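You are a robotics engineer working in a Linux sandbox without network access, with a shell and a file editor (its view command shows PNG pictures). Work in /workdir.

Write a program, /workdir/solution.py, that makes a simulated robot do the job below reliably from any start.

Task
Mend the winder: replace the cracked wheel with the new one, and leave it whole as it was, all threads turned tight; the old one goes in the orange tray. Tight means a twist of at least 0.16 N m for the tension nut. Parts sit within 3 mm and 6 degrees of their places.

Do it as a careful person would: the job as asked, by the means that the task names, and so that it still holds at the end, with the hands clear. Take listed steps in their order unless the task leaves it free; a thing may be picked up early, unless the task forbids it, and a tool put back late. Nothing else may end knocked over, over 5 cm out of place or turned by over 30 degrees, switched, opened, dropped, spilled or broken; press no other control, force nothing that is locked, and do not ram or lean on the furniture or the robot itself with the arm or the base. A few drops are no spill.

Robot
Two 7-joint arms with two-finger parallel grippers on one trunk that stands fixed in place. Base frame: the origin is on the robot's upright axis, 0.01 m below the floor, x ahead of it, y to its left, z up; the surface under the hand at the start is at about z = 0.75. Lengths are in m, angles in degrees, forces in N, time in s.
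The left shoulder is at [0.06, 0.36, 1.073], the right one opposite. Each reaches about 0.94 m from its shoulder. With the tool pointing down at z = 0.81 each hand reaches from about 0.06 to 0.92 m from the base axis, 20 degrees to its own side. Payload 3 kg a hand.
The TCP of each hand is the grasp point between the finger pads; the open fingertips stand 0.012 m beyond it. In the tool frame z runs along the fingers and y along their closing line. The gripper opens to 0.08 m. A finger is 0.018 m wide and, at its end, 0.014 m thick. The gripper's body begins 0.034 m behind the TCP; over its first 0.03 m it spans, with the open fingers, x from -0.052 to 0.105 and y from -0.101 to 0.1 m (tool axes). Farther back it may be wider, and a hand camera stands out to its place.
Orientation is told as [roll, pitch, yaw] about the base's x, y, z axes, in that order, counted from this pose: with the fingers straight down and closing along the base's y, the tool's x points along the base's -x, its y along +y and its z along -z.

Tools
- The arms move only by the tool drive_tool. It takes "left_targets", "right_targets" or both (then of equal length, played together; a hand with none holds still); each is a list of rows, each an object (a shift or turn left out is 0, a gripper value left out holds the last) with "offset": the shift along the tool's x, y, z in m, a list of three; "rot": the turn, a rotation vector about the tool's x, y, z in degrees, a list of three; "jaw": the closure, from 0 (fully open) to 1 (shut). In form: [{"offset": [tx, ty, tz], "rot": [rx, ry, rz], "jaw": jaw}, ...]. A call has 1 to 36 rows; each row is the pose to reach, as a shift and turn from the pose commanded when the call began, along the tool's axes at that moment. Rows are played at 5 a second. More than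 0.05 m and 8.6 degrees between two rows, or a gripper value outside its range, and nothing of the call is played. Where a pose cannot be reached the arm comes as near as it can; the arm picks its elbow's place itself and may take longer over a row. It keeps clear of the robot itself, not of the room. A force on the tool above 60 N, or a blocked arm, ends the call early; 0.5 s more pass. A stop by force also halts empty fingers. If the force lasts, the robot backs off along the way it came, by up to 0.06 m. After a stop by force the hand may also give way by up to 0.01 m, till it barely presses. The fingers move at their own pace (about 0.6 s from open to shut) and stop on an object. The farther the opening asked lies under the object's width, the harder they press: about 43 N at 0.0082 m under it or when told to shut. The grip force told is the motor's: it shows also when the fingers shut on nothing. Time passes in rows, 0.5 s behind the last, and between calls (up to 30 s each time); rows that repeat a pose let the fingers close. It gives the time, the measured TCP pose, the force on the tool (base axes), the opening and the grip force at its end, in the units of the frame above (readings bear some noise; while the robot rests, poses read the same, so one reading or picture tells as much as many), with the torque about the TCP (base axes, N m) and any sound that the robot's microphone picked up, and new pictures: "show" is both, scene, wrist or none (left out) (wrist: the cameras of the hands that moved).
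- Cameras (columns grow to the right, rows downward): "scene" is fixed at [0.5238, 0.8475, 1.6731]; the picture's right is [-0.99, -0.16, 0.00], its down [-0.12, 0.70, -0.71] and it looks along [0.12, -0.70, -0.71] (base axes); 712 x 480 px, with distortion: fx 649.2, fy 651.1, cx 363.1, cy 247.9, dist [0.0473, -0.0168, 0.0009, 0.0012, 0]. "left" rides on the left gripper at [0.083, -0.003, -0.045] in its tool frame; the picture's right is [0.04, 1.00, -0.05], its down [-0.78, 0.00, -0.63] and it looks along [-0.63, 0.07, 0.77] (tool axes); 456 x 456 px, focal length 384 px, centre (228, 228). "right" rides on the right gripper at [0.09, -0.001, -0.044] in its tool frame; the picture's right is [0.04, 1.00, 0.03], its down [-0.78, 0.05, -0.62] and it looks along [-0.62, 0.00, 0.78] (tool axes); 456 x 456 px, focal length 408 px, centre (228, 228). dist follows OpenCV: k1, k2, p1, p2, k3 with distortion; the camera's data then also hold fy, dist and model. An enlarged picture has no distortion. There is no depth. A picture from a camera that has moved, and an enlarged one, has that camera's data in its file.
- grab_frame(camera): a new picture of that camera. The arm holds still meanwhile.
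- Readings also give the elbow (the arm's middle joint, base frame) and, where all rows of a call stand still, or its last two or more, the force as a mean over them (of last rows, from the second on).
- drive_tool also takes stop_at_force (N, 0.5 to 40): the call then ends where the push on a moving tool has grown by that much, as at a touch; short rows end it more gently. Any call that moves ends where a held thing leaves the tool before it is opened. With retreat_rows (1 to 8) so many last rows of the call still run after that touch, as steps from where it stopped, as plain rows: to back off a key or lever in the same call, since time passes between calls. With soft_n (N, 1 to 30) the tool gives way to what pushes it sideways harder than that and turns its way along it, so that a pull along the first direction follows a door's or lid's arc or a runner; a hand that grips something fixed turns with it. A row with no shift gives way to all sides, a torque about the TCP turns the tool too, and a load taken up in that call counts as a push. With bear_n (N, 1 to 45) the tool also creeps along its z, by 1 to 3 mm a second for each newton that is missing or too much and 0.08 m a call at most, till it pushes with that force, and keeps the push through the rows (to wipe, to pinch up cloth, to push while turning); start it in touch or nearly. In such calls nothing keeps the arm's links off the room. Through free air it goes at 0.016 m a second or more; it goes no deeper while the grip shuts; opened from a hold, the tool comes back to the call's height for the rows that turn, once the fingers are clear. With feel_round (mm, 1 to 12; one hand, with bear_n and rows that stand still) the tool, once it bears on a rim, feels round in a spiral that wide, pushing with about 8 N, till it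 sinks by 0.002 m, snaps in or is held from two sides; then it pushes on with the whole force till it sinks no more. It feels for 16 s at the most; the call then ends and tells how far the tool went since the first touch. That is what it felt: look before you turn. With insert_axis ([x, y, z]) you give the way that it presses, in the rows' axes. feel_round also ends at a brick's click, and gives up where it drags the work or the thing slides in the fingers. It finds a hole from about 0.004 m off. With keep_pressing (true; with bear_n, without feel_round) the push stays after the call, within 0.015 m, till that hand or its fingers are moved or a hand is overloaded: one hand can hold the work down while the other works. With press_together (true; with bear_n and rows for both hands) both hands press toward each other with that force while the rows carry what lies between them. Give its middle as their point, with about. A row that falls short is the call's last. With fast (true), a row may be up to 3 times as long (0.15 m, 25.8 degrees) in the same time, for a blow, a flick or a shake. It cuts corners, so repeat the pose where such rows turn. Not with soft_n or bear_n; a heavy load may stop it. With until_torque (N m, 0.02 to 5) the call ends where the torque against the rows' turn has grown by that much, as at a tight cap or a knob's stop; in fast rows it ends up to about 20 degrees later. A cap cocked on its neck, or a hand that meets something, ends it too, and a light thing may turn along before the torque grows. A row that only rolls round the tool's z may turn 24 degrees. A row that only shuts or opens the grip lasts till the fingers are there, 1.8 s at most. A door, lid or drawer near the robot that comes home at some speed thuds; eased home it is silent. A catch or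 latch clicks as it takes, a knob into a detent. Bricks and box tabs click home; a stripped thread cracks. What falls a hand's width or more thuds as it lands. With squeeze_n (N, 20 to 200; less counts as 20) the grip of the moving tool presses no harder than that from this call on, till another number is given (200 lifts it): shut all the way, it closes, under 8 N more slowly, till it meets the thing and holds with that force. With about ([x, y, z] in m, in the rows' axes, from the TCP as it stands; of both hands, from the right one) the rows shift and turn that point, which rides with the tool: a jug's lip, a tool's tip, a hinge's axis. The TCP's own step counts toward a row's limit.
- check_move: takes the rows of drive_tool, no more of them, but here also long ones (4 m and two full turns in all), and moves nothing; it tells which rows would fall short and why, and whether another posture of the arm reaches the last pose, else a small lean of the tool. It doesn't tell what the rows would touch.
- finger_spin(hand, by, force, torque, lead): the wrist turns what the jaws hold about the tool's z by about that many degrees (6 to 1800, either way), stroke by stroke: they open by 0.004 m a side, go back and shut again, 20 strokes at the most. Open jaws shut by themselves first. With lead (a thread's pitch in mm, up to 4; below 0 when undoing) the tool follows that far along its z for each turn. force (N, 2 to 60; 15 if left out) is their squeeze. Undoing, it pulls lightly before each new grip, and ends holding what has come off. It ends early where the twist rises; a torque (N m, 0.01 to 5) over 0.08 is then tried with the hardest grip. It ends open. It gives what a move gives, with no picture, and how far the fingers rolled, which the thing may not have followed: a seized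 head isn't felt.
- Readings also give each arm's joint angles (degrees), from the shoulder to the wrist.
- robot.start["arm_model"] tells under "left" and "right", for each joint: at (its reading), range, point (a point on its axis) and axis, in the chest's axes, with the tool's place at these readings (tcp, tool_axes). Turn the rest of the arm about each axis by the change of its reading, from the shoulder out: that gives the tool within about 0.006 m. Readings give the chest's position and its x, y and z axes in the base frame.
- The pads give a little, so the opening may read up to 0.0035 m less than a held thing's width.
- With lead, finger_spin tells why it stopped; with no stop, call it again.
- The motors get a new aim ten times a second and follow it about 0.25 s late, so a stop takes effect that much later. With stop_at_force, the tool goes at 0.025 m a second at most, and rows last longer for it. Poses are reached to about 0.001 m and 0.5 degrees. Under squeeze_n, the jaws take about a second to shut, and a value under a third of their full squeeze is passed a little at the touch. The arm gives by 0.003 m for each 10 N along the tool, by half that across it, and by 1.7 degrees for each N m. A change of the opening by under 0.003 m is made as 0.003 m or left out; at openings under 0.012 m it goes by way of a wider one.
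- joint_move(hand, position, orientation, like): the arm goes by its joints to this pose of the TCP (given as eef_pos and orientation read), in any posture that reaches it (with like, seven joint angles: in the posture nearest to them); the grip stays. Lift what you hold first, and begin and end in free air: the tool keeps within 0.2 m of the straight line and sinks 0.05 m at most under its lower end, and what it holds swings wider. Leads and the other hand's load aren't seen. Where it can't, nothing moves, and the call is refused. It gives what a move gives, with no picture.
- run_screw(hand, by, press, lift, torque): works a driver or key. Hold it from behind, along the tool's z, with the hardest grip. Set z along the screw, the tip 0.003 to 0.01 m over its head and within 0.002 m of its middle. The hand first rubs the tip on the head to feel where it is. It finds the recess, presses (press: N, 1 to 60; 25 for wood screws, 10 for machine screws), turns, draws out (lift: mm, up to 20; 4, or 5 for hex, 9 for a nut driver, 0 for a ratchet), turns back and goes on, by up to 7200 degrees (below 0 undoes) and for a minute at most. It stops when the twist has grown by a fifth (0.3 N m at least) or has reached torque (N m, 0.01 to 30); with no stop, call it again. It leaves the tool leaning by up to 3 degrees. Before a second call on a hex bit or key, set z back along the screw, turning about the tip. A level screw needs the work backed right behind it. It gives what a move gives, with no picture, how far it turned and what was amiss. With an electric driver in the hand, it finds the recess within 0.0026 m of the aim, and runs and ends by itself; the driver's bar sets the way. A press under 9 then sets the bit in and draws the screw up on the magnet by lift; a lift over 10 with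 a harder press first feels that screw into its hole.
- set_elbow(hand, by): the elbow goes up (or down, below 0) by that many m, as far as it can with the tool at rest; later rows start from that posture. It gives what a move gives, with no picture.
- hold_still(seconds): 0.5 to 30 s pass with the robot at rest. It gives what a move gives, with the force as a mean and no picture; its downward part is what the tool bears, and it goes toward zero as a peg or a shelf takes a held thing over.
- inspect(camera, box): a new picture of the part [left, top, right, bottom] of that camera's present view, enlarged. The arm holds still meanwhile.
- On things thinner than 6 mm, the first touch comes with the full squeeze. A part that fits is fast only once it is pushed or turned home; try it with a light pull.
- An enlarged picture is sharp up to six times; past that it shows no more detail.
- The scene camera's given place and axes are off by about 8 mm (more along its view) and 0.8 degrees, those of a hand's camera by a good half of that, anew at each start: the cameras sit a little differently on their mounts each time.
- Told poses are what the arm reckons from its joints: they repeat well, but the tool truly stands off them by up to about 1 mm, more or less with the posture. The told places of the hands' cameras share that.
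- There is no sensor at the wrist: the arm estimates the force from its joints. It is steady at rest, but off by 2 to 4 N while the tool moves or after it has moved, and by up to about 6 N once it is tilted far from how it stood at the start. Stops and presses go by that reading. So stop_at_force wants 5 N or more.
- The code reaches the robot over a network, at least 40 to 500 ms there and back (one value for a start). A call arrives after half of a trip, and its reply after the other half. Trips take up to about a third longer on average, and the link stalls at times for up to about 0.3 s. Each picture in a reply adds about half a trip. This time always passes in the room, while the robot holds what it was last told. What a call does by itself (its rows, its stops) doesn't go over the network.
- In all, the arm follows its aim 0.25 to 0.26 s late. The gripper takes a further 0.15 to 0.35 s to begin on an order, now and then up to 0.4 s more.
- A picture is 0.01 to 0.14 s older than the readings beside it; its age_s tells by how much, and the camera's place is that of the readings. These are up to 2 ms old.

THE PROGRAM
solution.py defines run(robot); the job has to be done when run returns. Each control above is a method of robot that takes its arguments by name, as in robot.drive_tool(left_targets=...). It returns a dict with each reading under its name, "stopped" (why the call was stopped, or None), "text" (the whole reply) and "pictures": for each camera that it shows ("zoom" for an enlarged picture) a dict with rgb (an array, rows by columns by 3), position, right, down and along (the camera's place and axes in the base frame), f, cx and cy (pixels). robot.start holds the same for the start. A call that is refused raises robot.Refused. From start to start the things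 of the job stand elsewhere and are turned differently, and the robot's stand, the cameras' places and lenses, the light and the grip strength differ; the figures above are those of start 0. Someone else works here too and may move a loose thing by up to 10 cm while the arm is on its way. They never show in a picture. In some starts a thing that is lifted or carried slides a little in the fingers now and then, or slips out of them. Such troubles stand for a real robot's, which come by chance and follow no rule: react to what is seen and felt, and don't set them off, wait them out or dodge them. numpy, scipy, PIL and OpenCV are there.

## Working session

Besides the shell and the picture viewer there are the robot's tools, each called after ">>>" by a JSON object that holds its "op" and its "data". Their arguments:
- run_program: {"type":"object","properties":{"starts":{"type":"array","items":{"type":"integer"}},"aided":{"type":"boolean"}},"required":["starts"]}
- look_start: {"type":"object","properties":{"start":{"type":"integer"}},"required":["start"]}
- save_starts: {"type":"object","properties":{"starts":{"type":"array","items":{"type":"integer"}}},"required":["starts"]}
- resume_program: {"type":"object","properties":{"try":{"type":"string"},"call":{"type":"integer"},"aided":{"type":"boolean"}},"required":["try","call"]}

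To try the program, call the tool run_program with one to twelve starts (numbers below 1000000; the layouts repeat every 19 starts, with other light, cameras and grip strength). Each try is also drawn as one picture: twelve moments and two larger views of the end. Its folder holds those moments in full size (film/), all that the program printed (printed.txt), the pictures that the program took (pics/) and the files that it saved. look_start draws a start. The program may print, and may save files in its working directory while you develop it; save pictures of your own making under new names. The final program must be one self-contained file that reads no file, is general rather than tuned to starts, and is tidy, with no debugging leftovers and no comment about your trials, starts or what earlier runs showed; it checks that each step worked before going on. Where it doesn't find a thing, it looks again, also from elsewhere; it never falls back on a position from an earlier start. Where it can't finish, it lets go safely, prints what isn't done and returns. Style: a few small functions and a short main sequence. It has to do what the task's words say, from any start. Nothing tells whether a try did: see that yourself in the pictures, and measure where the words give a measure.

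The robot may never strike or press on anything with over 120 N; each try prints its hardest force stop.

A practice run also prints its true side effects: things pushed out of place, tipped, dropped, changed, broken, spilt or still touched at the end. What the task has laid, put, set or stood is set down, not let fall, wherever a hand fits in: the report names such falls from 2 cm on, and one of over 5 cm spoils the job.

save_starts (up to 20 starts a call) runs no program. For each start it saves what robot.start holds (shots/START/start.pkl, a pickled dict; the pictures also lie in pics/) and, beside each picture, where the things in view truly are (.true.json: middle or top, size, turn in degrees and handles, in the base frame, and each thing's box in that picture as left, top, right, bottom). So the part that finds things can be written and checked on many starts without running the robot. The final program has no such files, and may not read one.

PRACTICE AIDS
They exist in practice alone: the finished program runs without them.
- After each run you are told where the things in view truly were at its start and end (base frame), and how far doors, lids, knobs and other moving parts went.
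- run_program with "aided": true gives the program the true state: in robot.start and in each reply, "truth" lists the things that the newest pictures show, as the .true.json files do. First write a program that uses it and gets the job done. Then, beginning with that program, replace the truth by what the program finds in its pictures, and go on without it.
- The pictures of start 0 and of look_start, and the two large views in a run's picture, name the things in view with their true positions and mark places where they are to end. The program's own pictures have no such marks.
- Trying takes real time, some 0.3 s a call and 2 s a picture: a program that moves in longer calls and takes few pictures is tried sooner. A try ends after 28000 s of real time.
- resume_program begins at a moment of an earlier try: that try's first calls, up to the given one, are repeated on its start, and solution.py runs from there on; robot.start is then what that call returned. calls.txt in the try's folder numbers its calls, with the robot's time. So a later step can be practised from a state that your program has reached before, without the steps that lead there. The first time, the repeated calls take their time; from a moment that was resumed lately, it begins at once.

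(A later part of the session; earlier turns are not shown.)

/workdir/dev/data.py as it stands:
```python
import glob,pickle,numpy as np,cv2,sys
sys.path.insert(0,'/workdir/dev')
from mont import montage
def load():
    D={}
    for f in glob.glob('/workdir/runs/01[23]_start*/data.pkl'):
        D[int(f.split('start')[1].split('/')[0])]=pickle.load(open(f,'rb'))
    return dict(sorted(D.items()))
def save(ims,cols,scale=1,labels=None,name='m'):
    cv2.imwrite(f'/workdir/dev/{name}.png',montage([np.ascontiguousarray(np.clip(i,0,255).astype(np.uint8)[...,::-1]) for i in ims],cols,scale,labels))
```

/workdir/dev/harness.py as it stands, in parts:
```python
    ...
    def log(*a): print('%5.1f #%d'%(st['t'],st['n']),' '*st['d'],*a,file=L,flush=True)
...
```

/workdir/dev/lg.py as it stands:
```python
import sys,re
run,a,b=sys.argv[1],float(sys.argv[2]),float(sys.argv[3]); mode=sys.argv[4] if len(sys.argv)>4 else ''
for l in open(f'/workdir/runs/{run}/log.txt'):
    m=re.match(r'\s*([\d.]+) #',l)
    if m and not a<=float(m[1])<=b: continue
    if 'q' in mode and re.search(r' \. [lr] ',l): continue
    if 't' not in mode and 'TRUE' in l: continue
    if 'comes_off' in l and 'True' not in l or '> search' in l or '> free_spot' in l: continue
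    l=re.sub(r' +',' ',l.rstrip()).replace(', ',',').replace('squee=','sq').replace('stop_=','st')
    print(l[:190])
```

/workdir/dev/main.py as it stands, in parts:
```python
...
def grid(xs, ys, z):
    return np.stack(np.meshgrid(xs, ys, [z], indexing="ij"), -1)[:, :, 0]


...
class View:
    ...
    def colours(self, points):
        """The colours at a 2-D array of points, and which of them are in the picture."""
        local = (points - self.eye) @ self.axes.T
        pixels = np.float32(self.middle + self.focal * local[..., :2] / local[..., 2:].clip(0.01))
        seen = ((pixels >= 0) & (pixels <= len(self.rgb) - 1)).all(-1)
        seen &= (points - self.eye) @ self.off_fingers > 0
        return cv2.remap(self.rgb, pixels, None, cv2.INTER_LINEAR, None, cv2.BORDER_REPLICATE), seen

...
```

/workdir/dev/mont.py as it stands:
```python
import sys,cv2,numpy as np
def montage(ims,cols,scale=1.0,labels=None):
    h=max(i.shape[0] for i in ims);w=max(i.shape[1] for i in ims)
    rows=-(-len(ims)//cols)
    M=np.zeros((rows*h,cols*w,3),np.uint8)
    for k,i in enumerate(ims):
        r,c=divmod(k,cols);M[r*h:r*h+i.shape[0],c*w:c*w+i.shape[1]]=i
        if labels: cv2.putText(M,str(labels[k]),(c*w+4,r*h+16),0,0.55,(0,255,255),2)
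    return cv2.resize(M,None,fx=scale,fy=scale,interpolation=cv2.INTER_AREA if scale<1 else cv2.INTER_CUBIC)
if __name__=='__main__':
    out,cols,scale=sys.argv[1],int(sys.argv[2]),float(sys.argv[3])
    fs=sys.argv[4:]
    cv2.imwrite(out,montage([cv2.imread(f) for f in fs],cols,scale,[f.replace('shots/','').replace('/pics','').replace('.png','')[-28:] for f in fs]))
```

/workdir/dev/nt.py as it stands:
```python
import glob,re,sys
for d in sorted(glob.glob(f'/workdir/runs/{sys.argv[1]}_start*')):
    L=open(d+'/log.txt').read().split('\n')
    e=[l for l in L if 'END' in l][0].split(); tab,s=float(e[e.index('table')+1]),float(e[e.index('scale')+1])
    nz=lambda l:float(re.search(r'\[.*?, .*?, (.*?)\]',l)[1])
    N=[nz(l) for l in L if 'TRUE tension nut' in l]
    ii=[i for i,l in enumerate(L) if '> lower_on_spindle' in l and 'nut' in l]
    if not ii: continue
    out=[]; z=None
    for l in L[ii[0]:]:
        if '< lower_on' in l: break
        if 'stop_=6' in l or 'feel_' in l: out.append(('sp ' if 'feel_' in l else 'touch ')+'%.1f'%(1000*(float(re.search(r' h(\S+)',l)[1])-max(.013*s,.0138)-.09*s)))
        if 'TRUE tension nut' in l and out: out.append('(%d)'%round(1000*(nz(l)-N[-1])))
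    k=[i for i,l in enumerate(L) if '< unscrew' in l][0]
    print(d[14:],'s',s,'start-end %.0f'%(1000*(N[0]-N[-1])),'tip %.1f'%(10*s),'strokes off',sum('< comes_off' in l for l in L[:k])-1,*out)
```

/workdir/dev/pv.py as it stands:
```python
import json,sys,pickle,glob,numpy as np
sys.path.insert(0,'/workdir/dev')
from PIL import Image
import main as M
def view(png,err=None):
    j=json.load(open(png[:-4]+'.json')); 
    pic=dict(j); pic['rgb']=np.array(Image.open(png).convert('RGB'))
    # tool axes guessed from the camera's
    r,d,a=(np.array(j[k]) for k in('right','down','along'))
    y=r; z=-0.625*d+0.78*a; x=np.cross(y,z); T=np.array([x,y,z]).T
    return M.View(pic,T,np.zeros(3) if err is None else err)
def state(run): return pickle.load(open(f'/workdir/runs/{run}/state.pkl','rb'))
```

```bash
cd /workdir && python dev/lg.py 022_start19 521 551 t | grep -v "TRUE [bnpocl]" | cut -c1-115; echo;  python dev/lg.py 022_start19 567 585 t | grep -v "TRUE [bnpocl]" | cut -c1-115 | grep "sq30\|TRUE"; python dev/lg.py 022_start19 654 680 | grep "search" | cut -c1-115; grep "< search" runs/022_start13/log.txt | tail -4 | cut -c1-100
```

```text
521.2 #306 . r 1 sq30 0.5554 -0.1750 h0.0141 [-0.1,-0.2,65.5] F [0.5,0.3,2.8] Mz 0.09 w 0.0172 33.2
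521.2 #306 TRUE tension spring [0.556,-0.174,0.757] 60.0 90 [0.748,0.767]
523.2 #307 . r 7 0.5551 -0.1744 h0.1441 [0.1,0.1,65.5] F [0.6,-1.8,0.0] Mz 0.03 w 0.0172 32.4
523.2 #307 TRUE tension spring [0.556,-0.173,0.887] 60.0 90 [0.878,0.897]
523.2 #307 < pick_up right
523.2 #307 > stand_up right spring[ 0.5554 -0.1751 0.7493]
523.2 #307 < free_spot ([ 0.54 -0.214 0.7493] (0.015 -28.08 0))
523.2 #307 > set_down right spring[ 0.5554 -0.1751 0.7493] [ 0.54 -0.214 0.7493] (0.015 -28.08 0)
526.4 #308 . r 13 0.5404 -0.2141 h0.1451 [0.0,-0.1,-27.9] F [0.7,0.0,0.6] Mz 0.07 w 0.0172 33.7
526.4 #308 TRUE tension spring [0.542,-0.215,0.888] -34.0 90 [0.879,0.898]
528.4 #309 . r 7 0.5403 -0.2143 h0.0443 [0.0,0.0,-28.3] F [0.5,-2.1,1.4] Mz 0.11 w 0.0172 33.2
528.4 #309 TRUE tension spring [0.542,-0.215,0.787] -34.0 90 [0.778,0.797]
532.6 #310 . r 22 st6 0.5396 -0.2138 h0.0138 [0.0,0.0,-28.3] F [-1.2,-0.7,5.1] Mz 0.1 w 0.0172 33.0 TOUCH
532.6 #310 TRUE tension spring [0.542,-0.215,0.757] -34.0 90 [0.747,0.767]
533.8 #311 . r 1 sq30 0.5396 -0.2138 h0.0137 [0.0,0.0,-28.3] F [-0.5,-0.8,3.7] Mz 0.1 w 0.0231 0.0
533.8 #311 TRUE tension spring [0.541,-0.215,0.757] -35.0 90 [0.747,0.767]
533.8 #311 < set_down True
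535.0 #312 . r 1 sq30 0.5396 -0.2138 h0.0138 [0.0,0.0,-28.3] F [-0.5,-0.8,3.6] Mz 0.11 w 0.035 0.1
536.4 #313 . r 4 0.5395 -0.2139 h0.0139 [0.0,-0.1,62.2] F [0.4,-0.8,2.5] Mz 0.09 w 0.035 0.0
537.5 #314 . r 1 sq30 0.5403 -0.2136 h0.0141 [0.0,-0.1,61.9] F [0.4,-0.5,1.8] Mz 0.03 w 0.0142 32.6
537.5 #314 TRUE tension spring [0.541,-0.214,0.757] -26.0 90 [0.748,0.767]
540.7 #315 . r 13 0.5394 -0.2135 h0.0145 [0.0,0.2,-28.3] F [1.0,-1.7,1.3] Mz -0.04 w 0.0142 33.2
540.7 #315 TRUE tension spring [0.539,-0.213,0.758] -115.0 89 [0.748,0.767]
541.9 #316 . r 1 sq30 0.5395 -0.2135 h0.0144 [0.0,0.2,-28.2] F [1.0,-1.7,1.2] Mz -0.04 w 0.0353 0.0
541.9 #316 TRUE tension spring [0.535,-0.222,0.757] -117.0 90 [0.748,0.766]
543.1 #317 . r 3 0.5403 -0.2139 h0.0502 [-0.1,-0.2,-28.3] F [0.3,-2.6,1.5] Mz 0.02 w 0.0353 0.1
543.1 #317 TRUE tension spring [0.541,-0.225,0.763] -12.0 13 [0.753,0.773]
545.1 #318 . r 7 0.5401 -0.2145 h0.0503 [-0.2,44.9,-27.8] F [-0.9,-1.4,2.9] Mz -0.01 w 0.0353 0.0
545.1 #318 TRUE tension spring [0.56,-0.236,0.757] 74.0 90 [0.747,0.767]
549.3 #319 . r 18 st6 0.5406 -0.2136 h0.0170 [0.1,45.1,-27.9] F [-0.4,-0.9,3.0] Mz 0.08 w 0.0353 0.0
550.5 #320 . r 1 sq30 0.5406 -0.2137 h0.0171 [0.1,45.1,-27.9] F [-0.4,-0.9,3.1] Mz 0.07 w 0.0 24.2
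550.5 #320 ! stand_up Slipped()

567.8 #333 . r 1 sq30 0.5583 -0.2368 h0.0144 [-0.3,0.0,13.9] F [0.3,-1.3,4.3] Mz 0.0 w 0.0201 33.2
567.8 #333 TRUE tension spring [0.56,-0.237,0.757] 75.0 90 [0.748,0.767]
569.8 #334 TRUE tension spring [0.559,-0.237,0.888] 76.0 90 [0.879,0.898]
571.8 #335 TRUE tension spring [0.542,-0.215,0.888] 35.0 90 [0.878,0.897]
573.8 #336 TRUE tension spring [0.541,-0.214,0.787] 34.0 90 [0.777,0.797]
578.0 #337 TRUE tension spring [0.542,-0.214,0.757] 34.0 90 [0.747,0.767]
579.5 #338 . r 1 sq30 0.5402 -0.2142 h0.0140 [0.0,0.1,-28.2] F [0.4,-0.9,3.6] Mz 0.12 w 0.0231 0.0
579.5 #338 TRUE tension spring [0.542,-0.214,0.757] 31.0 90 [0.747,0.767]
580.6 #339 . r 1 sq30 0.5402 -0.2142 h0.0140 [0.0,0.1,-28.2] F [0.4,-0.9,3.7] Mz 0.11 w 0.035 0.1
583.2 #341 . r 1 sq30 0.5404 -0.2139 h0.0139 [0.0,-0.1,61.6] F [-1.5,-1.6,2.1] Mz 0.11 w 0.0205 32.9
583.2 #341 TRUE tension spring [0.541,-0.214,0.757] 33.0 90 [0.748,0.767]
584.6 #342 . r 1 sq30 0.5404 -0.2139 h0.0139 [0.0,-0.1,61.6] F [-1.5,-1.6,2.1] Mz 0.11 w 0.0356 0.1
584.6 #342 TRUE tension spring [0.54,-0.214,0.757] 32.0 90 [0.747,0.767]
654.8 #379 < search ([0.6486 0.0012 0.8082] 0.007715 1 dark 0)
659.7 #384 < search ([0.6479 0.0007 0.8082] 0.007715 1 dark 0)
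669.6 #393 < search ([0.6481 0. 0.8082] 0.007715 1 dark 0)
472.7 #269    < search ([ 0.7304 -0.1017  0.7623] 0.02108 0.9694 light 1)
477.6 #272    < search ([ 0.728  -0.1055  0.7623] 0.02116 0.9828 light 1)
482.4 #275    < search ([ 0.7304 -0.1018  0.7623] 0.02109 0.9762 light 1)
487.3 #278    < search ([ 0.7278 -0.1055  0.7623] 0.02113 0.9761 light 1)
```

```bash
cd /workdir && cat >> dev/pv.py <<'E'
import re,os
def looks(run):
    """(png, hand, call, truth dict) for each picture of an aided run"""
    d=f'/workdir/runs/{run}'
    calls=[int(l.split()[0]) for l in open(d+'/calls.txt') if 'grab_frame' in l or 'inspect' in l]
    pics=sorted((p for p in glob.glob(d+'/pics/*.png') if '/000_' not in p),key=lambda p:int(os.path.basename(p).split('_')[0]))
    ev=[]
    for l in open(d+'/log.txt'):
        m=re.match(r'\s*[\d.]+ #(\d+)\s+TRUE (.*?) (\[.*?\]) (\S+) (\S+)',l)
        if m: ev.append((int(m[1]),m[2],np.array(eval(m[3])),float(m[4]),float(m[5])))
    out=[]
    for c,p in zip(calls,pics):
        out.append((p,'left' if 'left' in os.path.basename(p) else 'right',c,{n:(x,y,t) for k,n,x,y,t in ev if k<=c}))
    return out
E
cat > dev/t7.py <<'E'
import sys; sys.path.insert(0,'/workdir/dev')
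from pv import *
from data import save
def springs(pats=('015','019','022')):
    S=[]
    for d in sum((sorted(glob.glob(f'/workdir/runs/{a}_start*')) for a in pats),[]):
        run=d.split('/')[-1]; s=state(run)
        for p,h,c,T in looks(run):
            if 'tension spring' not in T: continue
            x,yaw,tilt=T['tension spring']
            if x[2]>s['table']+0.065: continue
            v=view(p,s['err'][h]); l=v.axes@(x-v.eye)
            if l[2]<0.27 and abs(l[0]/l[2])<0.2 and abs(l[1]/l[2])<0.3: S.append((run,c,v,x,yaw,tilt,s))
    return S
if __name__=='__main__':
    S=springs(); ly=[a for a in S if 45<a[5]<135]; up=[a for a in S if not 45<a[5]<135]; print(len(ly),len(up))
    ims=[];lab=[]
    for run,c,v,x,yaw,tilt,s in ly[:6]+[a for a in ly if '022' in a[0]][:14]+up[::3][:20]:
        st=np.linspace(-.02,.02,150); ims.append(v.colours(x+M.grid(st,st,0))[0]**.6*9); lab.append('%s %d'%(run[9:],yaw))
    save(ims,10,1,lab)
E
python dev/t7.py
```

```text
Traceback (most recent call last):
  File "/workdir/dev/t7.py", line 2, in <module>
    from pv import *
  File "/workdir/dev/pv.py", line 4, in <module>
    import main as M
  File "/workdir/dev/main.py", line 12, in <module>
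    from scipy import ndimage
  File "/workdir/dev/nt.py", line 2, in <module>
    for d in sorted(glob.glob(f'/workdir/runs/{sys.argv[1]}_start*')):
                                               ~~~~~~~~^^^
IndexError: list index out of range
```

View /workdir/dev/m.png

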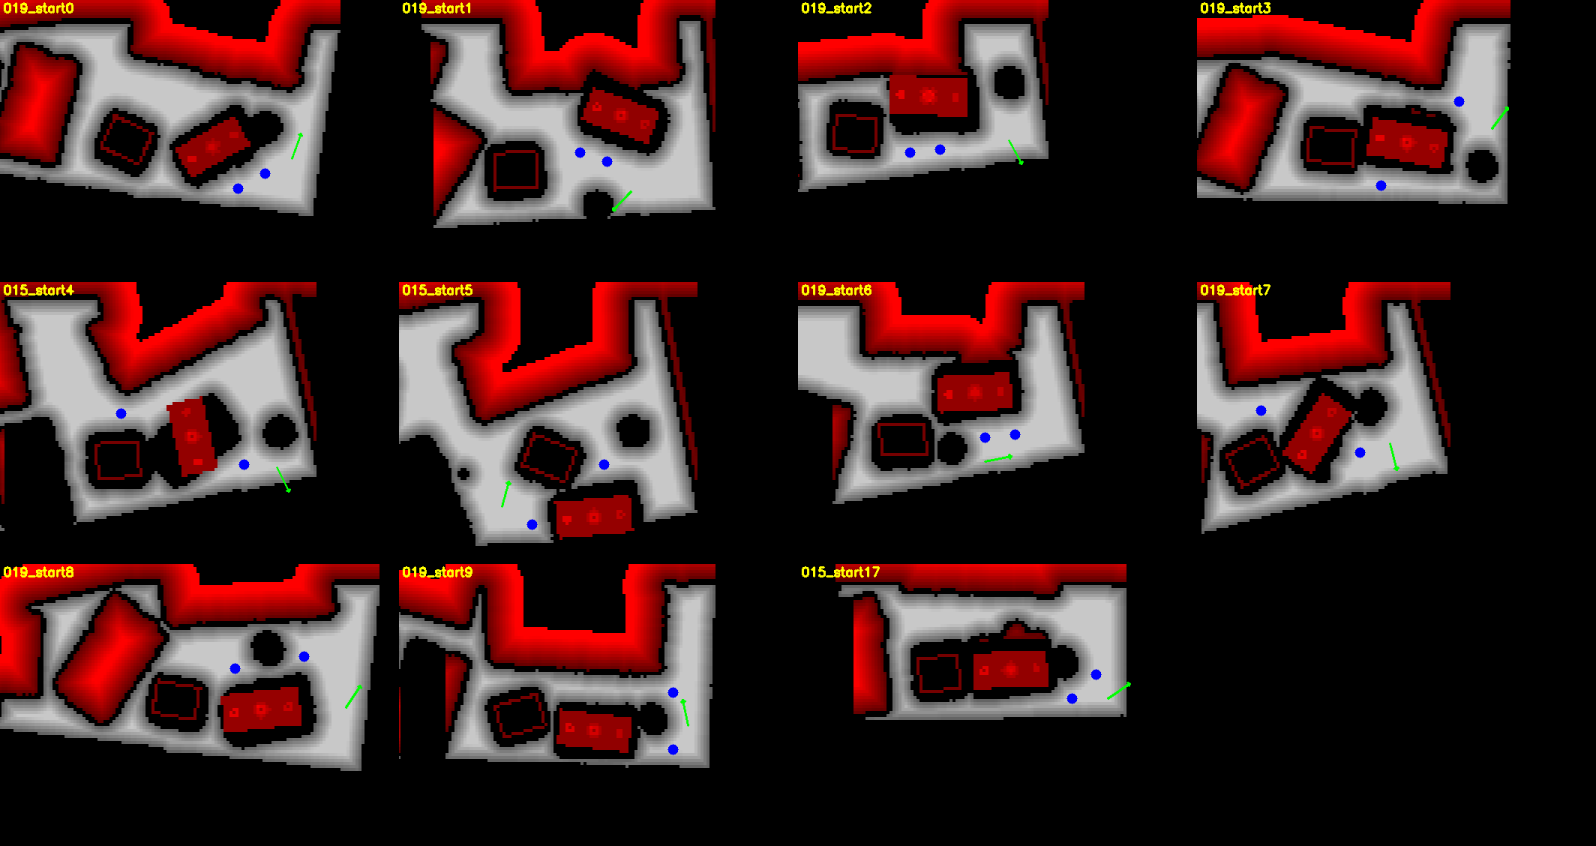

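```bash
cd /workdir; mv dev/nt.py dev/nuts.py 2>/dev/null; ls dev; wc -l dev/main.py; sed -n 1,330p dev/main.py
```

```text
aided1.py
collect.py
data.py
e1.py
e2.py
ed.py
ex.sh
exh.py
exl.sh
harness.py
lg.py
lg.sh
lib0.py
m.png
m1.png
m2.png
m3.png
main.py
mk.sh
mont.py
nuts.py
pv.py
reach.py
sm.py
sum.py
t1.py
t2.py
t3.py
t4.py
t5.py
t6.py
t7.py
vis.py
916 dev/main.py
"""Mend the bobbin winder: swap its cracked wheel for the new one.

The nut, spring and disc come off the spindle and wait on free table, the cracked wheel goes
into the tray, and the stack is rebuilt on the new wheel. Things are found with the hand
cameras; heights and seats are checked by touch. Lengths are in m and angles in degrees.
"""
from collections import namedtuple
from dataclasses import dataclass

import cv2
import numpy as np
from scipy import ndimage
from scipy.optimize import least_squares
from scipy.signal import fftconvolve
from scipy.spatial.transform import Rotation

UP = np.array([0.0, 0.0, 1.0])
ROUGH_TABLE = 0.745     # only serves the first pictures, until the table is touched
FINGERTIP = 0.0123      # beyond the TCP
GIVE = 0.0003           # of the arm, for each newton along the tool
HOVER = 0.145           # the TCP travels this high over the table
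AMPLE = 0.015           # clearance or spare reach beyond which more is no better
PITCHES = (0, -15, 15, 25, 35)  # of the hand in a grip; below -15 its camera meets the table
RIGHTING = ((0, 0), (45, 0), (90, 0), (0, 45), (0, -15))    # its turns and pitches at a fallen part
STROKE = 270            # of the wrist on the nut
PRESS = 15              # N on the nut, which keeps the winder from turning along
TIGHT = 0.16            # N m
TORQUE_NOISE = 0.24     # N m; a single reading is off by less than this

# The winder at nominal size; heights count from the table.
DECK, SPINDLE_TIP = 0.045, 0.100
FELT_RADIUS, PLATE_RADIUS, FELT_TO_PLATE, SPINDLE_AHEAD = 0.0162, 0.0175, 0.1386, 0.006
TRAY_FLOOR, TRAY_RIM = 0.004, 0.025
THREAD = 0.001

Circle = namedtuple("Circle", "place radius score colour plain")
Box = namedtuple("Box", "place yaw size")
Grip = namedtuple("Grip", "margin yaw pitch")


@dataclass
class Part:
    name: str
    colour: str
    radius: float
    height: float
    seat: float                 # of its underside on the spindle
    hold: float                 # of the TCP over its underside
    place: np.ndarray = None    # middle of its underside; None on the spindle
    tumbled: bool = False       # it may be lying on its side


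def make_parts(scale):
    """Nut, spring, disc, cracked wheel and new wheel at the winder's measured size."""
    rows = [("tension nut", "dark", 0.014, 0.015, 0.090, 0.013),
            ("tension spring", "dark", 0.00825, 0.018, 0.072, 0.015),
            ("pressure disc", "light", 0.016, 0.008, 0.064, 0.012),
            ("cracked wheel", "yellow", 0.019, 0.013, 0.051, 0.0185),
            ("new wheel", "light", 0.019, 0.013, 0.051, 0.0185)]
    return [Part(name, colour, radius * scale, height * scale, seat * scale,
                 max(hold * scale, FINGERTIP + 0.0015))
            for name, colour, radius, height, seat, hold in rows]


class Failed(Exception):
    """A step that could not be done."""


class Slipped(Exception):
    """The part in the hand is gone."""


# ---------------------------------------------------------------- geometry

def heading(yaw):
    angle = np.radians(yaw)
    return np.stack([np.cos(angle), np.sin(angle), 0 * angle], -1)


def bearing(vector):
    return np.degrees(np.arctan2(vector[1], vector[0]))


def at_height(point, z):
    return np.array([point[0], point[1], z])


def apart(a, b):
    """Level distance between points."""
    return np.linalg.norm((a - b)[..., :2], axis=-1)


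def grid(xs, ys, z):
    return np.stack(np.meshgrid(xs, ys, [z], indexing="ij"), -1)[:, :, 0]


def outside(box, points):
    """Level distance of points from a box's outline, negative within it."""
    local = (points - box.place) @ heading(box.yaw + np.array([0, 90])).T
    return (abs(local) - box.size / 2).max(-1)


def tool_axes(angles):
    """The tool's axes as columns, for [roll, pitch, yaw]."""
    return Rotation.from_euler("xyz", angles, degrees=True).as_matrix() * [-1, 1, -1]


# ---------------------------------------------------------------- seeing

class View:
    """A hand camera's picture, and where it was taken from."""

    def __init__(self, picture, tool, camera_error):
        self.rgb = np.float32(picture["rgb"])
        self.eye = np.array(picture["position"]) + tool @ camera_error
        self.off_fingers = tool @ [1, 0, 1.2]
        self.axes = np.array([picture["right"], picture["down"], picture["along"]])
        self.focal, self.middle = picture["f"], np.array([picture["cx"], picture["cy"]]) - 0.5

    def colours(self, points):
        """The colours at a 2-D array of points, and which of them are in the picture."""
        local = (points - self.eye) @ self.axes.T
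        pixels = np.float32(self.middle + self.focal * local[..., :2] / local[..., 2:].clip(0.01))
        seen = ((pixels >= 0) & (pixels <= len(self.rgb) - 1)).all(-1)
        seen &= (points - self.eye) @ self.off_fingers > 0
        return cv2.remap(self.rgb, pixels, None, cv2.INTER_LINEAR, None, cv2.BORDER_REPLICATE), seen

    def plan(self, z):
        """The level z as seen from straight above: points, their spacing, colours, in view."""
        drop = self.eye[2] - z
        steps = np.linspace(-1, 1, 400) * (0.07 + 0.65 * drop)
        points = self.eye - self.axes[2] * drop / self.axes[2, 2] + grid(steps, steps, 0)
        return (points, steps[1] - steps[0], *self.colours(points))


def edges(rgb):
    """Squared gradients as complex numbers, so that both senses of an edge count alike."""
    dx, dy = (ndimage.gaussian_filter(np.sqrt(rgb), (1, 1, 0), order)
              for order in ((1, 0, 0), (0, 1, 0)))
    return ((dx + 1j * dy) ** 2).mean(-1)


def measure_circle(view, place, radius, score, wall):
    """Fit a roughly known circle to its rim and tell how its face looks. With a wall of some
    height under it, the wall's foot serves as the rim on the camera's side."""
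    rays, radii = heading(np.arange(0, 360, 5)), radius + np.linspace(-0.0025, 0.0025, 49)
    hubs = place - np.outer(rays @ (view.eye - place) > radius, wall * UP)
    rim = np.sqrt(view.colours(hubs[:, None] + rays[:, None] * radii[:, None])[0])
    step = np.linalg.norm(ndimage.gaussian_filter1d(rim, 4, axis=1, order=1), axis=2)
    dx, dy, radius = least_squares(lambda x: ((rays + UP) @ x - radii[step.argmax(1)]) / 0.0002,
                                   [0, 0, radius], loss="cauchy", x_scale=0.001).x
    place = place + [dx, dy, 0]
    rings = view.colours(place + rays * radius * np.array([0.45, 0.6, 0.75, 1.5])[:, None, None])[0]
    red, green, blue = np.median(rings[:3], (0, 1))
    colour = ("red" if red > 1.7 * green else "yellow" if red > 1.5 * blue + 15 else
              "dark" if green < 0.8 * np.percentile(rings[3].max(-1), 75) else "light")
    return Circle(place, radius, score, colour, np.mean(abs(rings[:3, :, 1] - green) < 0.1 * green))


def find_circles(view, z, radius, slack, wall=0):
    """Level circles at height z, within the share `slack` of that radius."""
    points, cell, rgb, seen = view.plan(z)
    field = edges(rgb)
    field *= seen / (abs(field) + 0.005)
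    half = int(1.3 * radius / cell) + 1
    offsets = np.arange(-half, half + 1)[:, None] + 1j * np.arange(-half, half + 1)
    radii, scores = radius * np.arange(1 - slack, 1.01 + slack, 0.03), []
    for ring in np.exp(-(abs(offsets) - radii[:, None, None] / cell) ** 2):
        kernel = ring * np.exp(-2j * np.angle(offsets)) / ring.sum()
        scores.append(fftconvolve(field, kernel, "same").real)
    best, which = np.max(scores, 0), np.argmax(scores, 0)
    peaks = (best == ndimage.maximum_filter(best, half)) & (best > 0.55)
    return [measure_circle(view, *peak, wall)
            for peak in zip(points[peaks], radii[which[peaks]], best[peaks])]


def find_patches(mask, seen, cell, least, most):
    """The connected patches of a plan's mask that have such an area and are wholly in view."""
    labels, _ = ndimage.label(mask & seen)
    areas = np.bincount(labels.ravel()) * cell ** 2
    patches = [labels == k for k in np.flatnonzero((areas > least) & (areas < most)) if k]
    return [patch for patch in patches if seen[ndimage.binary_dilation(patch)].all()]


def find_winder(view, table, scale=1.03, slack=0.17):
    """The winder, known by the red felt and the black plate on either side of its spindle."""
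    circles = find_circles(view, table + DECK * scale, 0.0168 * scale, slack + 0.04)
    found = []
    for felt in (c for c in circles if c.colour == "red"):
        for plate in (c for c in circles if c.colour == "dark"):
            size = apart(felt.place, plate.place) / FELT_TO_PLATE
            sizes = np.array([felt.radius / FELT_RADIUS, plate.radius / PLATE_RADIUS])
            if abs(size / scale - 1) < slack and np.allclose(sizes, size, rtol=0.08):
                yaw = bearing(felt.place - plate.place) - 90
                axis = (felt.place + plate.place) / 2 - SPINDLE_AHEAD * size * heading(yaw)
                found.append(Box(axis, yaw, size * np.array([0.09, 0.19])))
    return found


def find_tray(view, table):
    """The tray: an orange rectangle about as large as a palm."""
    points, cell, rgb, seen = view.plan(table + TRAY_RIM / 2)
    orange = (rgb[..., 0] > 1.5 * rgb[..., 1]) & (rgb[..., 0] > 0.4 * np.median(rgb[seen]))
    found = []
    for patch in find_patches(orange, seen, cell, 0.002, 0.025):
        outline = cv2.convexHull(np.float32(points[patch][:, :2]))
        middle, size, yaw = cv2.minAreaRect(outline)
        if 0.075 < min(size) and max(size) < 0.17 and cv2.contourArea(outline) > 0.85 * np.prod(size):
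            place = at_height(middle, table + TRAY_FLOOR)
            slant = heading(yaw + np.array([0, 90])) @ (place - view.eye) / (view.eye[2] - table)
            found.append(Box(place, yaw, size - TRAY_RIM * abs(slant)))
    return found


def find_spring(view, part, support):
    """The spring: a dark patch of its size."""
    points, cell, rgb, seen = view.plan(support + part.height / 2)
    grey = rgb.max(-1)
    dark = grey < 0.55 * ndimage.grey_closing(grey, int(0.045 / cell))
    dark = ndimage.binary_fill_holes(ndimage.grey_closing(dark, int(0.003 / cell) + 1))
    found = []
    for patch in find_patches(dark, seen, cell, 0.00012, 0.0007):
        middle, size, _ = cv2.minAreaRect(np.float32(points[patch][:, :2]))
        around = ndimage.binary_dilation(patch, iterations=int(0.008 / cell)) & ~patch
        if (1.6 * part.radius < min(size) < 2.8 * part.radius and max(size) < 5 * part.radius
                and patch.sum() * cell ** 2 > 0.6 * np.prod(size)
                and np.percentile(grey[patch], 30) < 0.45 * np.median(grey[around])):
            found.append(Circle(at_height(middle, support + part.height), part.radius, 1, "dark", 0))
    return found


def find_part(view, part, support):
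    """The part's top, supposing that it rests at the height `support`."""
    if part.name == "tension spring":
        return find_spring(view, part, support)
    wall = part.height * (part.colour == "dark")
    return [c for c in find_circles(view, support + part.height, part.radius, 0.06, wall)
            if c.score > 0.68 and c.colour == part.colour and abs(c.radius / part.radius - 1) < 0.085
            and (c.colour != "light" or c.plain > 0.8)]


def still_there(view, part):
    """Whether the part's dark middle is in its place; this shows even in the hand's shadow."""
    radii = np.array([0.001, 0.002, 0.004, 0.007, 2 * part.radius])[:, None, None]
    rings = part.place + UP * part.height + radii * heading(np.arange(0, 360, 10))
    grey = view.colours(rings)[0].max(-1)
    return np.percentile(grey[:-1], 10) < 0.65 * np.percentile(grey[-1], 75)


# ---------------------------------------------------------------- the hands

class Hand:
    """One arm with its gripper and camera."""

    def __init__(self, robot, name):
        self.robot, self.name, self.reply = robot, name, robot.start
        self.side = 1 if name == "left" else -1
        self.shoulder = np.array([0.06, 0.36 * self.side, 1.073])
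        self.rest = np.array([0.385, 0.48 * self.side, 1.12])
        self.camera_error = np.zeros(3)     # in tool axes
        self.load = None

    def read(self, key):
        return np.array(self.reply[f"{self.name}_{key}"], float)

    @property
    def tcp(self):
        return self.read("eef_pos")

    @property
    def angles(self):
        """Roll, pitch and yaw, the yaw counted on through the wrist's whole travel."""
        roll, pitch, yaw = self.read("orientation")
        wrist = bearing(self.tcp - self.shoulder) + self.side * self.read("joint angles")[6]
        return np.array([roll, pitch, yaw + 360 * round((wrist - yaw) / 360)])

    @property
    def turn(self):
        return self.angles[2] - self.middle_yaw(self.tcp)

    def middle_yaw(self, point):
        """The yaw at this point from which the wrist can turn 150 degrees either way."""
        return bearing(point - self.shoulder) - 45 * self.side

    def spare_reach(self, point, along=-UP):
        return 0.797 - np.linalg.norm(point - 0.2 * along - self.shoulder, axis=-1)

    def holds(self, part):
        widths = [2 * part.radius] + [part.height] * part.tumbled
        return self.read("finger_force") > 5 and min(abs(self.read("width") - widths)) < 0.004

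    def drive(self, rows, **options):
        """Play rows; returns why they were stopped, or None."""
        self.reply = self.robot.drive_tool(**{f"{self.name}_targets": rows}, **options)
        stopped = self.reply["stopped"]
        if self.load and ("left the tool" in (stopped or "") or not self.holds(self.load)):
            self.load = None
            raise Slipped
        return stopped

    def jaws(self, width, squeeze=30):
        self.load = None
        self.drive([{"jaw": float(1 - width / 0.08)}], squeeze_n=squeeze)

    def grip(self, part, squeeze=30):
        """Shut the jaws; tells whether they met something as wide as the part."""
        self.jaws(0, squeeze)
        self.load = part if self.holds(part) else None
        return self.load is part

    def move(self, point, yaw=None, pitch=0, step=0.04, **options):
        """Go straight to a pose, by `step` a row; returns why it was stopped, or None."""
        start, axes = self.angles, tool_axes(self.angles)
        turn = np.array([0, pitch, start[2] if yaw is None else yaw]) - start
        shift = (point - self.tcp) @ axes
        count = int(max(np.linalg.norm(shift) / step, np.linalg.norm(turn) / 8)) + 1
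        rows = [{"offset": (shift * share).tolist(),
                 "rot": Rotation.from_matrix(axes.T @ tool_axes(start + turn * share))
                                .as_rotvec(degrees=True).tolist()}
                for share in np.minimum(np.arange(1, count + 2) / count, 1)]
        stopped = self.drive(rows[:36], **options)
        return stopped if stopped or count <= 36 else self.move(point, yaw, pitch, step, **options)

    def feel(self, point, pitch=0, step=0.002, force=6):
        """Go slowly toward a point and stop at a touch."""
        return self.move(point, None, pitch, step, stop_at_force=force)

    def travel(self, point, yaw, pitch=0):
        """Move through free air, as near to the point as the arm reaches."""
        out = point - at_height(self.shoulder, point[2])
```

```bash
cd /workdir; sed -n 330,660p dev/main.py
```

```text
        out = point - at_height(self.shoulder, point[2])
        point = point + out / np.linalg.norm(out) * min(
            self.spare_reach(point, tool_axes([0, pitch, yaw])[:, 2]) + 0.003, 0)
        yaw = self.middle_yaw(point) + np.clip((yaw - self.middle_yaw(point) + 180) % 360 - 180, -150, 150)
        stopped = self.move(point, yaw, pitch)
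        if stopped:
            raise Failed(f"the {self.name} arm is held up: {stopped}")

    def twist(self, turn, step=23, **options):
        """Roll the wrist to this turn from its middle; a falling turn screws down."""
        angle = self.turn - turn
        rows = [{"rot": [0, 0, float(roll)]}
                for roll in np.linspace(0, angle, int(abs(angle) / step) + 2)[1:]]
        stopped = self.drive(rows[:36], **options)
        return stopped if stopped or len(rows) <= 36 else self.twist(turn, step, **options)

    def press(self):
        """Bear down on what is held; the push lasts until the hand moves or opens."""
        self.drive([{}] * 3, bear_n=PRESS)

    def look(self):
        picture = self.robot.grab_frame(camera=self.name)["pictures"][self.name]
        return View(picture, tool_axes(self.angles), self.camera_error)


def hand_clearance(obstacles, tcp, axes, opening):
    """How far fingers, body and camera keep from the obstacles, for each set of tool axes."""
    near = obstacles[apart(obstacles, tcp) < 0.22] - tcp
    x, y, z = np.moveaxis(near @ axes, -1, 0)
    blocks = [(-0.010, 0.010, opening / 2 + 0.017, FINGERTIP),
              (-0.045, 0.035, 0.101, -0.034),
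              (0, 0.110, 0.025, -0.030)]
    gaps = [np.max([x0 - x, x - x1, abs(y) - half_width, z - front], 0)
            for x0, x1, half_width, front in blocks]
    return np.min(gaps, (0, 2), initial=1)


def best_grip(hand, part, place, obstacles, poses=((0, 0),)):
    """The yaw at this place with the most room and reach for all the poses (turn, pitch)."""
    tcp, above = place + UP * part.hold, obstacles[obstacles[:, 2] > place[2] + 0.002]
    yaws = hand.middle_yaw(place) + np.arange(-150, 151 - max(poses)[0], 15)
    margins = np.full(len(yaws), AMPLE)
    for turn, pitch in poses:
        axes = tool_axes([(0, pitch, yaw + turn) for yaw in yaws])
        margins = np.min([margins, hand.spare_reach(tcp, axes[:, :, 2]),
                          hand_clearance(above, tcp, axes, 2 * part.radius + 0.012)], 0)
    best = np.argmax(margins - 1e-5 * abs(yaws - bearing(place - hand.shoulder)))
    return Grip(margins[best], yaws[best], poses[0][1])


# ---------------------------------------------------------------- the bench

class Bench:
    """What is known of the table and the things on it, and the ways to look at them."""

    def __init__(self, robot):
        self.hands = [Hand(robot, "left"), Hand(robot, "right")]
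        self.table, self.scale = ROUGH_TABLE, 1.0
        self.main = self.winder = self.tray = None
        self.parts = []
        self.cells = self.room = self.clutter = None

    def rise(self, hand):
        if hand.tcp[2] < self.table + HOVER - 0.01:
            hand.move(at_height(hand.tcp, self.table + HOVER), pitch=hand.angles[1], step=0.025)

    def withdraw(self, hand):
        if apart(hand.tcp, hand.rest) > 0.01:
            self.rise(hand)
            hand.travel(hand.rest, 0)

    def hover(self, hand, point, yaw, pitch=0, height=HOVER):
        """Bring a hand over a point, with the other one out of the way."""
        self.withdraw(self.hands[hand is self.hands[0]])
        self.rise(hand)
        hand.travel(at_height(point, self.table + height), yaw, pitch)

    def survey(self, height=0.375, hands=None):
        """Views of all the table within reach."""
        for hand in hands or self.hands:
            for x, ys in ((0.385, (0.4, 0.2, 0.0)), (0.58, (0.0, 0.2, 0.4))):
                for y in ys:
                    self.hover(hand, (x, y * hand.side), 0, height=height)
                    yield hand.look()

    def views_of(self, hand, point):
        """The present view, then views from round the point, then of the whole table."""
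        yield hand.look()
        yaw = hand.angles[2]
        for turn, height in ((0, 0.26), (90, 0.22), (-90, 0.22), (180, 0.26)):
            self.hover(hand, point, yaw + turn, height=height)
            yield hand.look()
        yield from self.survey(0.32, sorted(self.hands, key=lambda other: other is not hand))

    def search(self, hand, name, find, point):
        """What `find` sees nearest to the point where the thing was last."""
        for view in self.views_of(hand, point):
            found = find(view)
            if found:
                return min(found, key=lambda thing: apart(thing.place, point))
        raise Failed(f"the {name} is not to be seen")

    def see_part(self, view, part):
        """Sightings of a loose part on the table, in the tray or on the winder's deck."""
        found = []
        for level in (0, TRAY_FLOOR, DECK * self.scale):
            found += [c for c in find_part(view, part, self.table + level) if self.level_at(c.place) == level]
        return found

    def level_at(self, point):
        if outside(self.winder, point) < 0:
            return DECK * self.scale
        return TRAY_FLOOR if outside(self.tray, point) < 0 else 0

    def spindle_yaw(self):
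        """The hand works along the winder, with its camera on the robot's side."""
        return (self.winder.yaw + 90) % 180 - 90

    def spindle(self, height):
        return at_height(self.winder.place, self.table + height)

    def sight_winder(self):
        """Look at the winder until it is where it was last seen."""
        for _ in range(6):
            last, yaw = self.winder.place, self.spindle_yaw()
            self.hover(self.main, last - 0.03 * heading(yaw), yaw, height=0.205)
            self.winder = self.search(self.main, "winder",
                                      lambda view: find_winder(view, self.table, self.scale, 0.05), last)
            if apart(self.winder.place, last) < 0.002:
                return
        raise Failed("the winder does not stand still")

    def sight_tray(self, hand):
        """Look at the tray until it is where it was last seen."""
        for _ in range(6):
            last = self.tray.place
            yaw = bearing(last - hand.shoulder)
            self.hover(hand, last - 0.04 * heading(yaw), yaw, height=0.18)
            self.tray = self.search(hand, "tray", lambda view: find_tray(view, self.table), last)
            if apart(self.tray.place, last) < 0.005:
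                return
        raise Failed("the tray does not stand still")

    def map_table(self, views, new_wheel):
        """Find the bare table; whatever else is behind it is taken to rise as a leaflet does."""
        cell = 0.002
        cells = grid(np.arange(0.3, 1.05, cell), np.arange(-0.75, 0.75, cell), self.table)
        nearest, plain = np.full(cells.shape[:2], np.inf), np.zeros(cells.shape[:2], bool)
        for view in views:
            rgb, seen = view.colours(cells)
            detail = np.linalg.norm(ndimage.gaussian_laplace(np.sqrt(rgb), 1.2, axes=(0, 1)), axis=2)
            marks, _ = ndimage.label(detail > max(0.1, 3.5 * np.median(detail[seen])), np.ones((3, 3)))
            marked = (marks > 0) & (np.bincount(marks.ravel())[marks] > 12)
            use = seen & (apart(cells, view.eye) < nearest)
            nearest[use] = apart(cells, view.eye)[use]
            plain[use] = (~marked & (rgb.mean(-1) > 0.35 * np.percentile(view.rgb, 90)))[use]
        room = ndimage.distance_transform_edt(plain) * cell
        fields, _ = ndimage.label(room > 0.014)
        level = (fields > 0) & (np.bincount(fields.ravel())[fields] * cell ** 2 > 0.012)
        known = ((outside(self.winder, cells) < 0.035) | (outside(self.tray, cells) < 0.035)
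                 | (apart(cells, new_wheel) < 0.045))
        contact = np.bincount(fields[level & known], minlength=fields.max() + 1)
        bare = contact[fields] > 0.25 * contact.max()
        depth = ndimage.distance_transform_edt(~level & ~ndimage.binary_erosion(known, iterations=7)) * cell - 0.014
        raised = (depth > 0) & (depth < 0.1) & np.maximum.accumulate(bare, 0)
        self.cells, self.room = cells[::4, ::4], (room * bare)[::4, ::4]
        self.clutter = (cells + UP * (0.01 + 1.4 * depth[..., None]))[::4, ::4][raised[::4, ::4]]

    def obstacles(self, but):
        """Points on top of everything that stands on the table, but for one part."""
        winder, scale, circle = self.winder, self.scale, heading(np.arange(0, 360, 30))
        points = [self.clutter,
                  self.cells[outside(winder, self.cells) < 0.003] + UP * DECK * scale,
                  self.cells[abs(outside(self.tray, self.cells)) < 0.004] + UP * TRAY_RIM]
        for side, top in ((-0.5, 0.075), (0, SPINDLE_TIP), (0.5, 0.095)):
            foot = self.spindle(0) + side * FELT_TO_PLATE * scale * heading(winder.yaw + 90)
            points += [foot + 0.007 * circle + UP * z * scale for z in np.linspace(0.06, top, 4)]
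        for part in self.parts:
            if part is not but:
                foot = self.spindle(part.seat) if part.place is None else part.place
                points.append(foot + part.radius * circle + UP * part.height)
        return np.vstack(points)

    def free_spot(self, part, hand, poses, taker):
        """Bare table near the winder where `hand` can take these poses and `taker` pick the part up."""
        room = np.min([self.room, outside(self.winder, self.cells), outside(self.tray, self.cells)]
                      + [apart(self.cells, other.place) - other.radius for other in self.parts
                         if other is not part and other.place is not None], 0)
        usable = ((room > part.radius + 0.005) & (taker.spare_reach(self.cells) > 0)
                  & (hand.spare_reach(self.cells) > -0.004 * abs(poses[0][1])))
        spots, obstacles = self.cells[usable], self.obstacles(part)
        appeal = room[usable].clip(max=0.06) - 0.06 * apart(spots, self.winder.place)
        best = (-np.inf, None, None)
        for k in np.argsort(-appeal)[::1 + len(spots) // 400]:
            if appeal[k] + 3 * AMPLE < best[0] + 0.003:
                break
            grip = best_grip(hand, part, spots[k], obstacles, poses)
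            margin = min(grip.margin, best_grip(taker, part, spots[k], obstacles).margin)
            if margin > -0.003 and appeal[k] + 3 * margin > best[0]:
                best = (appeal[k] + 3 * margin, spots[k], grip)
        if best[1] is None:
            raise Failed(f"there is no room to set down the {part.name}")
        return best[1:]


# ---------------------------------------------------------------- getting to know the bench

def triangulate(bench, hand, find, point, yaw, height):
    """Look at one thing from several sides and solve for its place and for the level part of the
    camera's mounting error. Returns them with the sightings, or None if these disagree."""
    rows, values, sightings = [0.05 * np.eye(2, 5, 3)], [np.zeros(2)], []
    for turn, back in ((45, 0.03), (0, 0.08), (0, 0.01), (-45, 0.03), (-135, 0.03), (-180, 0.02)):
        facing = yaw + turn * hand.side
        bench.hover(hand, point - back * heading(facing), facing, height=height)
        view = hand.look()
        for thing in [t for t in find(view) if apart(t.place, point) < 0.04][:1]:
            point = thing.place
            ray = (point - view.eye) / np.linalg.norm(point - view.eye)
            across = np.eye(3) - np.outer(ray, ray)
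            rows.append(across @ np.hstack([np.eye(3), -tool_axes(hand.angles)[:, :2]]))
            values.append(across @ view.eye)
            sightings.append((thing, view.eye))
    rows, values = np.vstack(rows), np.hstack(values)
    solution = np.linalg.lstsq(rows, values, rcond=None)[0]
    if len(sightings) >= 4 and abs(rows @ solution - values).max() < 0.002:
        return solution[:3], solution[3:], sightings


def nearest_sighting(bench, views, name, find):
    """What `find` sees from closest by; the table is looked over again if it sees nothing."""
    for height in (None, 0.44, 0.32):
        views += bench.survey(height) if height else []
        found = [(apart(thing.place, view.eye), thing) for view in views for thing in find(view)]
        if found:
            return min(found, key=lambda pair: pair[0])[1]
    raise Failed(f"the {name} is not to be seen")


def chart(bench, views):
    """Enter the tray, the new wheel and the bare table, at the height and size known so far."""
    bench.parts = make_parts(bench.scale)
    wheel = bench.parts[-1]
    bench.tray = nearest_sighting(bench, views, "tray", lambda view: find_tray(view, bench.table))
    top = nearest_sighting(bench, views, wheel.name, lambda view: find_part(view, wheel, bench.table))
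    wheel.place = at_height(top.place, bench.table)
    bench.map_table(views, wheel.place)


def choose_hand(bench):
    """The hand that reaches the winder and the most bare table beside it."""
    roomy = bench.cells[(bench.room > 0.04) & (apart(bench.cells, bench.winder.place) < 0.3)]
    return max(bench.hands, key=lambda hand: (min(hand.spare_reach(bench.winder.place), 0.02),
                                              np.sum(hand.spare_reach(roomy) > 0.02)))


def touch_table(bench):
    hand = bench.main
    spot, grip = bench.free_spot(bench.parts[0], hand, [(0, 0)], hand)
    bench.hover(hand, spot, grip.yaw)
    hand.jaws(0.02)
    hand.move(spot + 0.05 * UP, step=0.02)
    for _ in range(3):
        if not hand.feel(spot - 0.03 * UP):
            break
        z = hand.tcp[2]
        hand.move(hand.tcp + 0.008 * UP)
        if hand.feel(spot - 0.03 * UP) and abs(hand.tcp[2] - z) < 0.001:
            return hand.tcp[2] - FINGERTIP
    raise Failed("the table is not felt where it is seen")


def explore(bench):
    """Find the things, choose the working hand, and measure its camera, the table and the winder."""
    for _ in range(3):
        views = list(bench.survey())
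        bench.winder = nearest_sighting(bench, views, "winder", lambda view: find_winder(view, bench.table))
        bench.scale = bench.winder.size[1] / 0.19
        chart(bench, views)
        bench.main = choose_hand(bench)
        solved = triangulate(bench, bench.main, lambda view: find_winder(view, bench.table),
                             bench.winder.place, bench.spindle_yaw(), 0.205)
        if solved:
            break
    else:
        raise Failed("the views of the winder do not agree")
    axis, level_error, sightings = solved
    bench.scale = np.median([box.size[1] / 0.19 * (eye[2] - axis[2]) / (eye[2] - box.place[2])
                             for box, eye in sightings])
    bench.table = touch_table(bench)
    bench.main.camera_error = np.append(level_error, axis[2] - bench.table - DECK * bench.scale)
    bench.winder = bench.winder._replace(place=axis)
    bench.sight_winder()
    chart(bench, views)


# ---------------------------------------------------------------- taking parts

def comes_off(hand):
    """A pull on the held nut that is too light to lift the winder: does the nut follow?"""
    start = hand.tcp[2]
    for _ in range(3):
        hand.move(hand.tcp + UP * GIVE * (hand.read("force")[2] + 5.5))
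        if hand.tcp[2] > start + 0.001:
            return True
        if hand.read("force")[2] < -3:
            break
    return False


def regrip(bench, hand, nut, height, turn):
    """Let go of the nut, wind the wrist to `turn` and grip again; returns the unloaded torque."""
    hand.jaws(2 * nut.radius + 0.01)
    hand.twist(turn)
    idle = hand.read("moment")[2]
    hand.move(bench.spindle(height + nut.hold))
    idle += hand.read("moment")[2]
    if not hand.grip(nut):
        raise Slipped
    return idle / 2


def unscrew(bench, hand, nut):
    """Turn the gripped nut off stroke by stroke. The first turn presses the winder down,
    which would otherwise turn along."""
    hand.grip(nut, squeeze=200)
    hand.press()
    hand.twist(hand.turn + 40, step=4)
    for stroke in range(24):
        height = nut.seat + min(stroke * THREAD * STROKE / 360, nut.height / 2)
        regrip(bench, hand, nut, height, -STROKE / 2)
        hand.twist(STROKE / 2)
```

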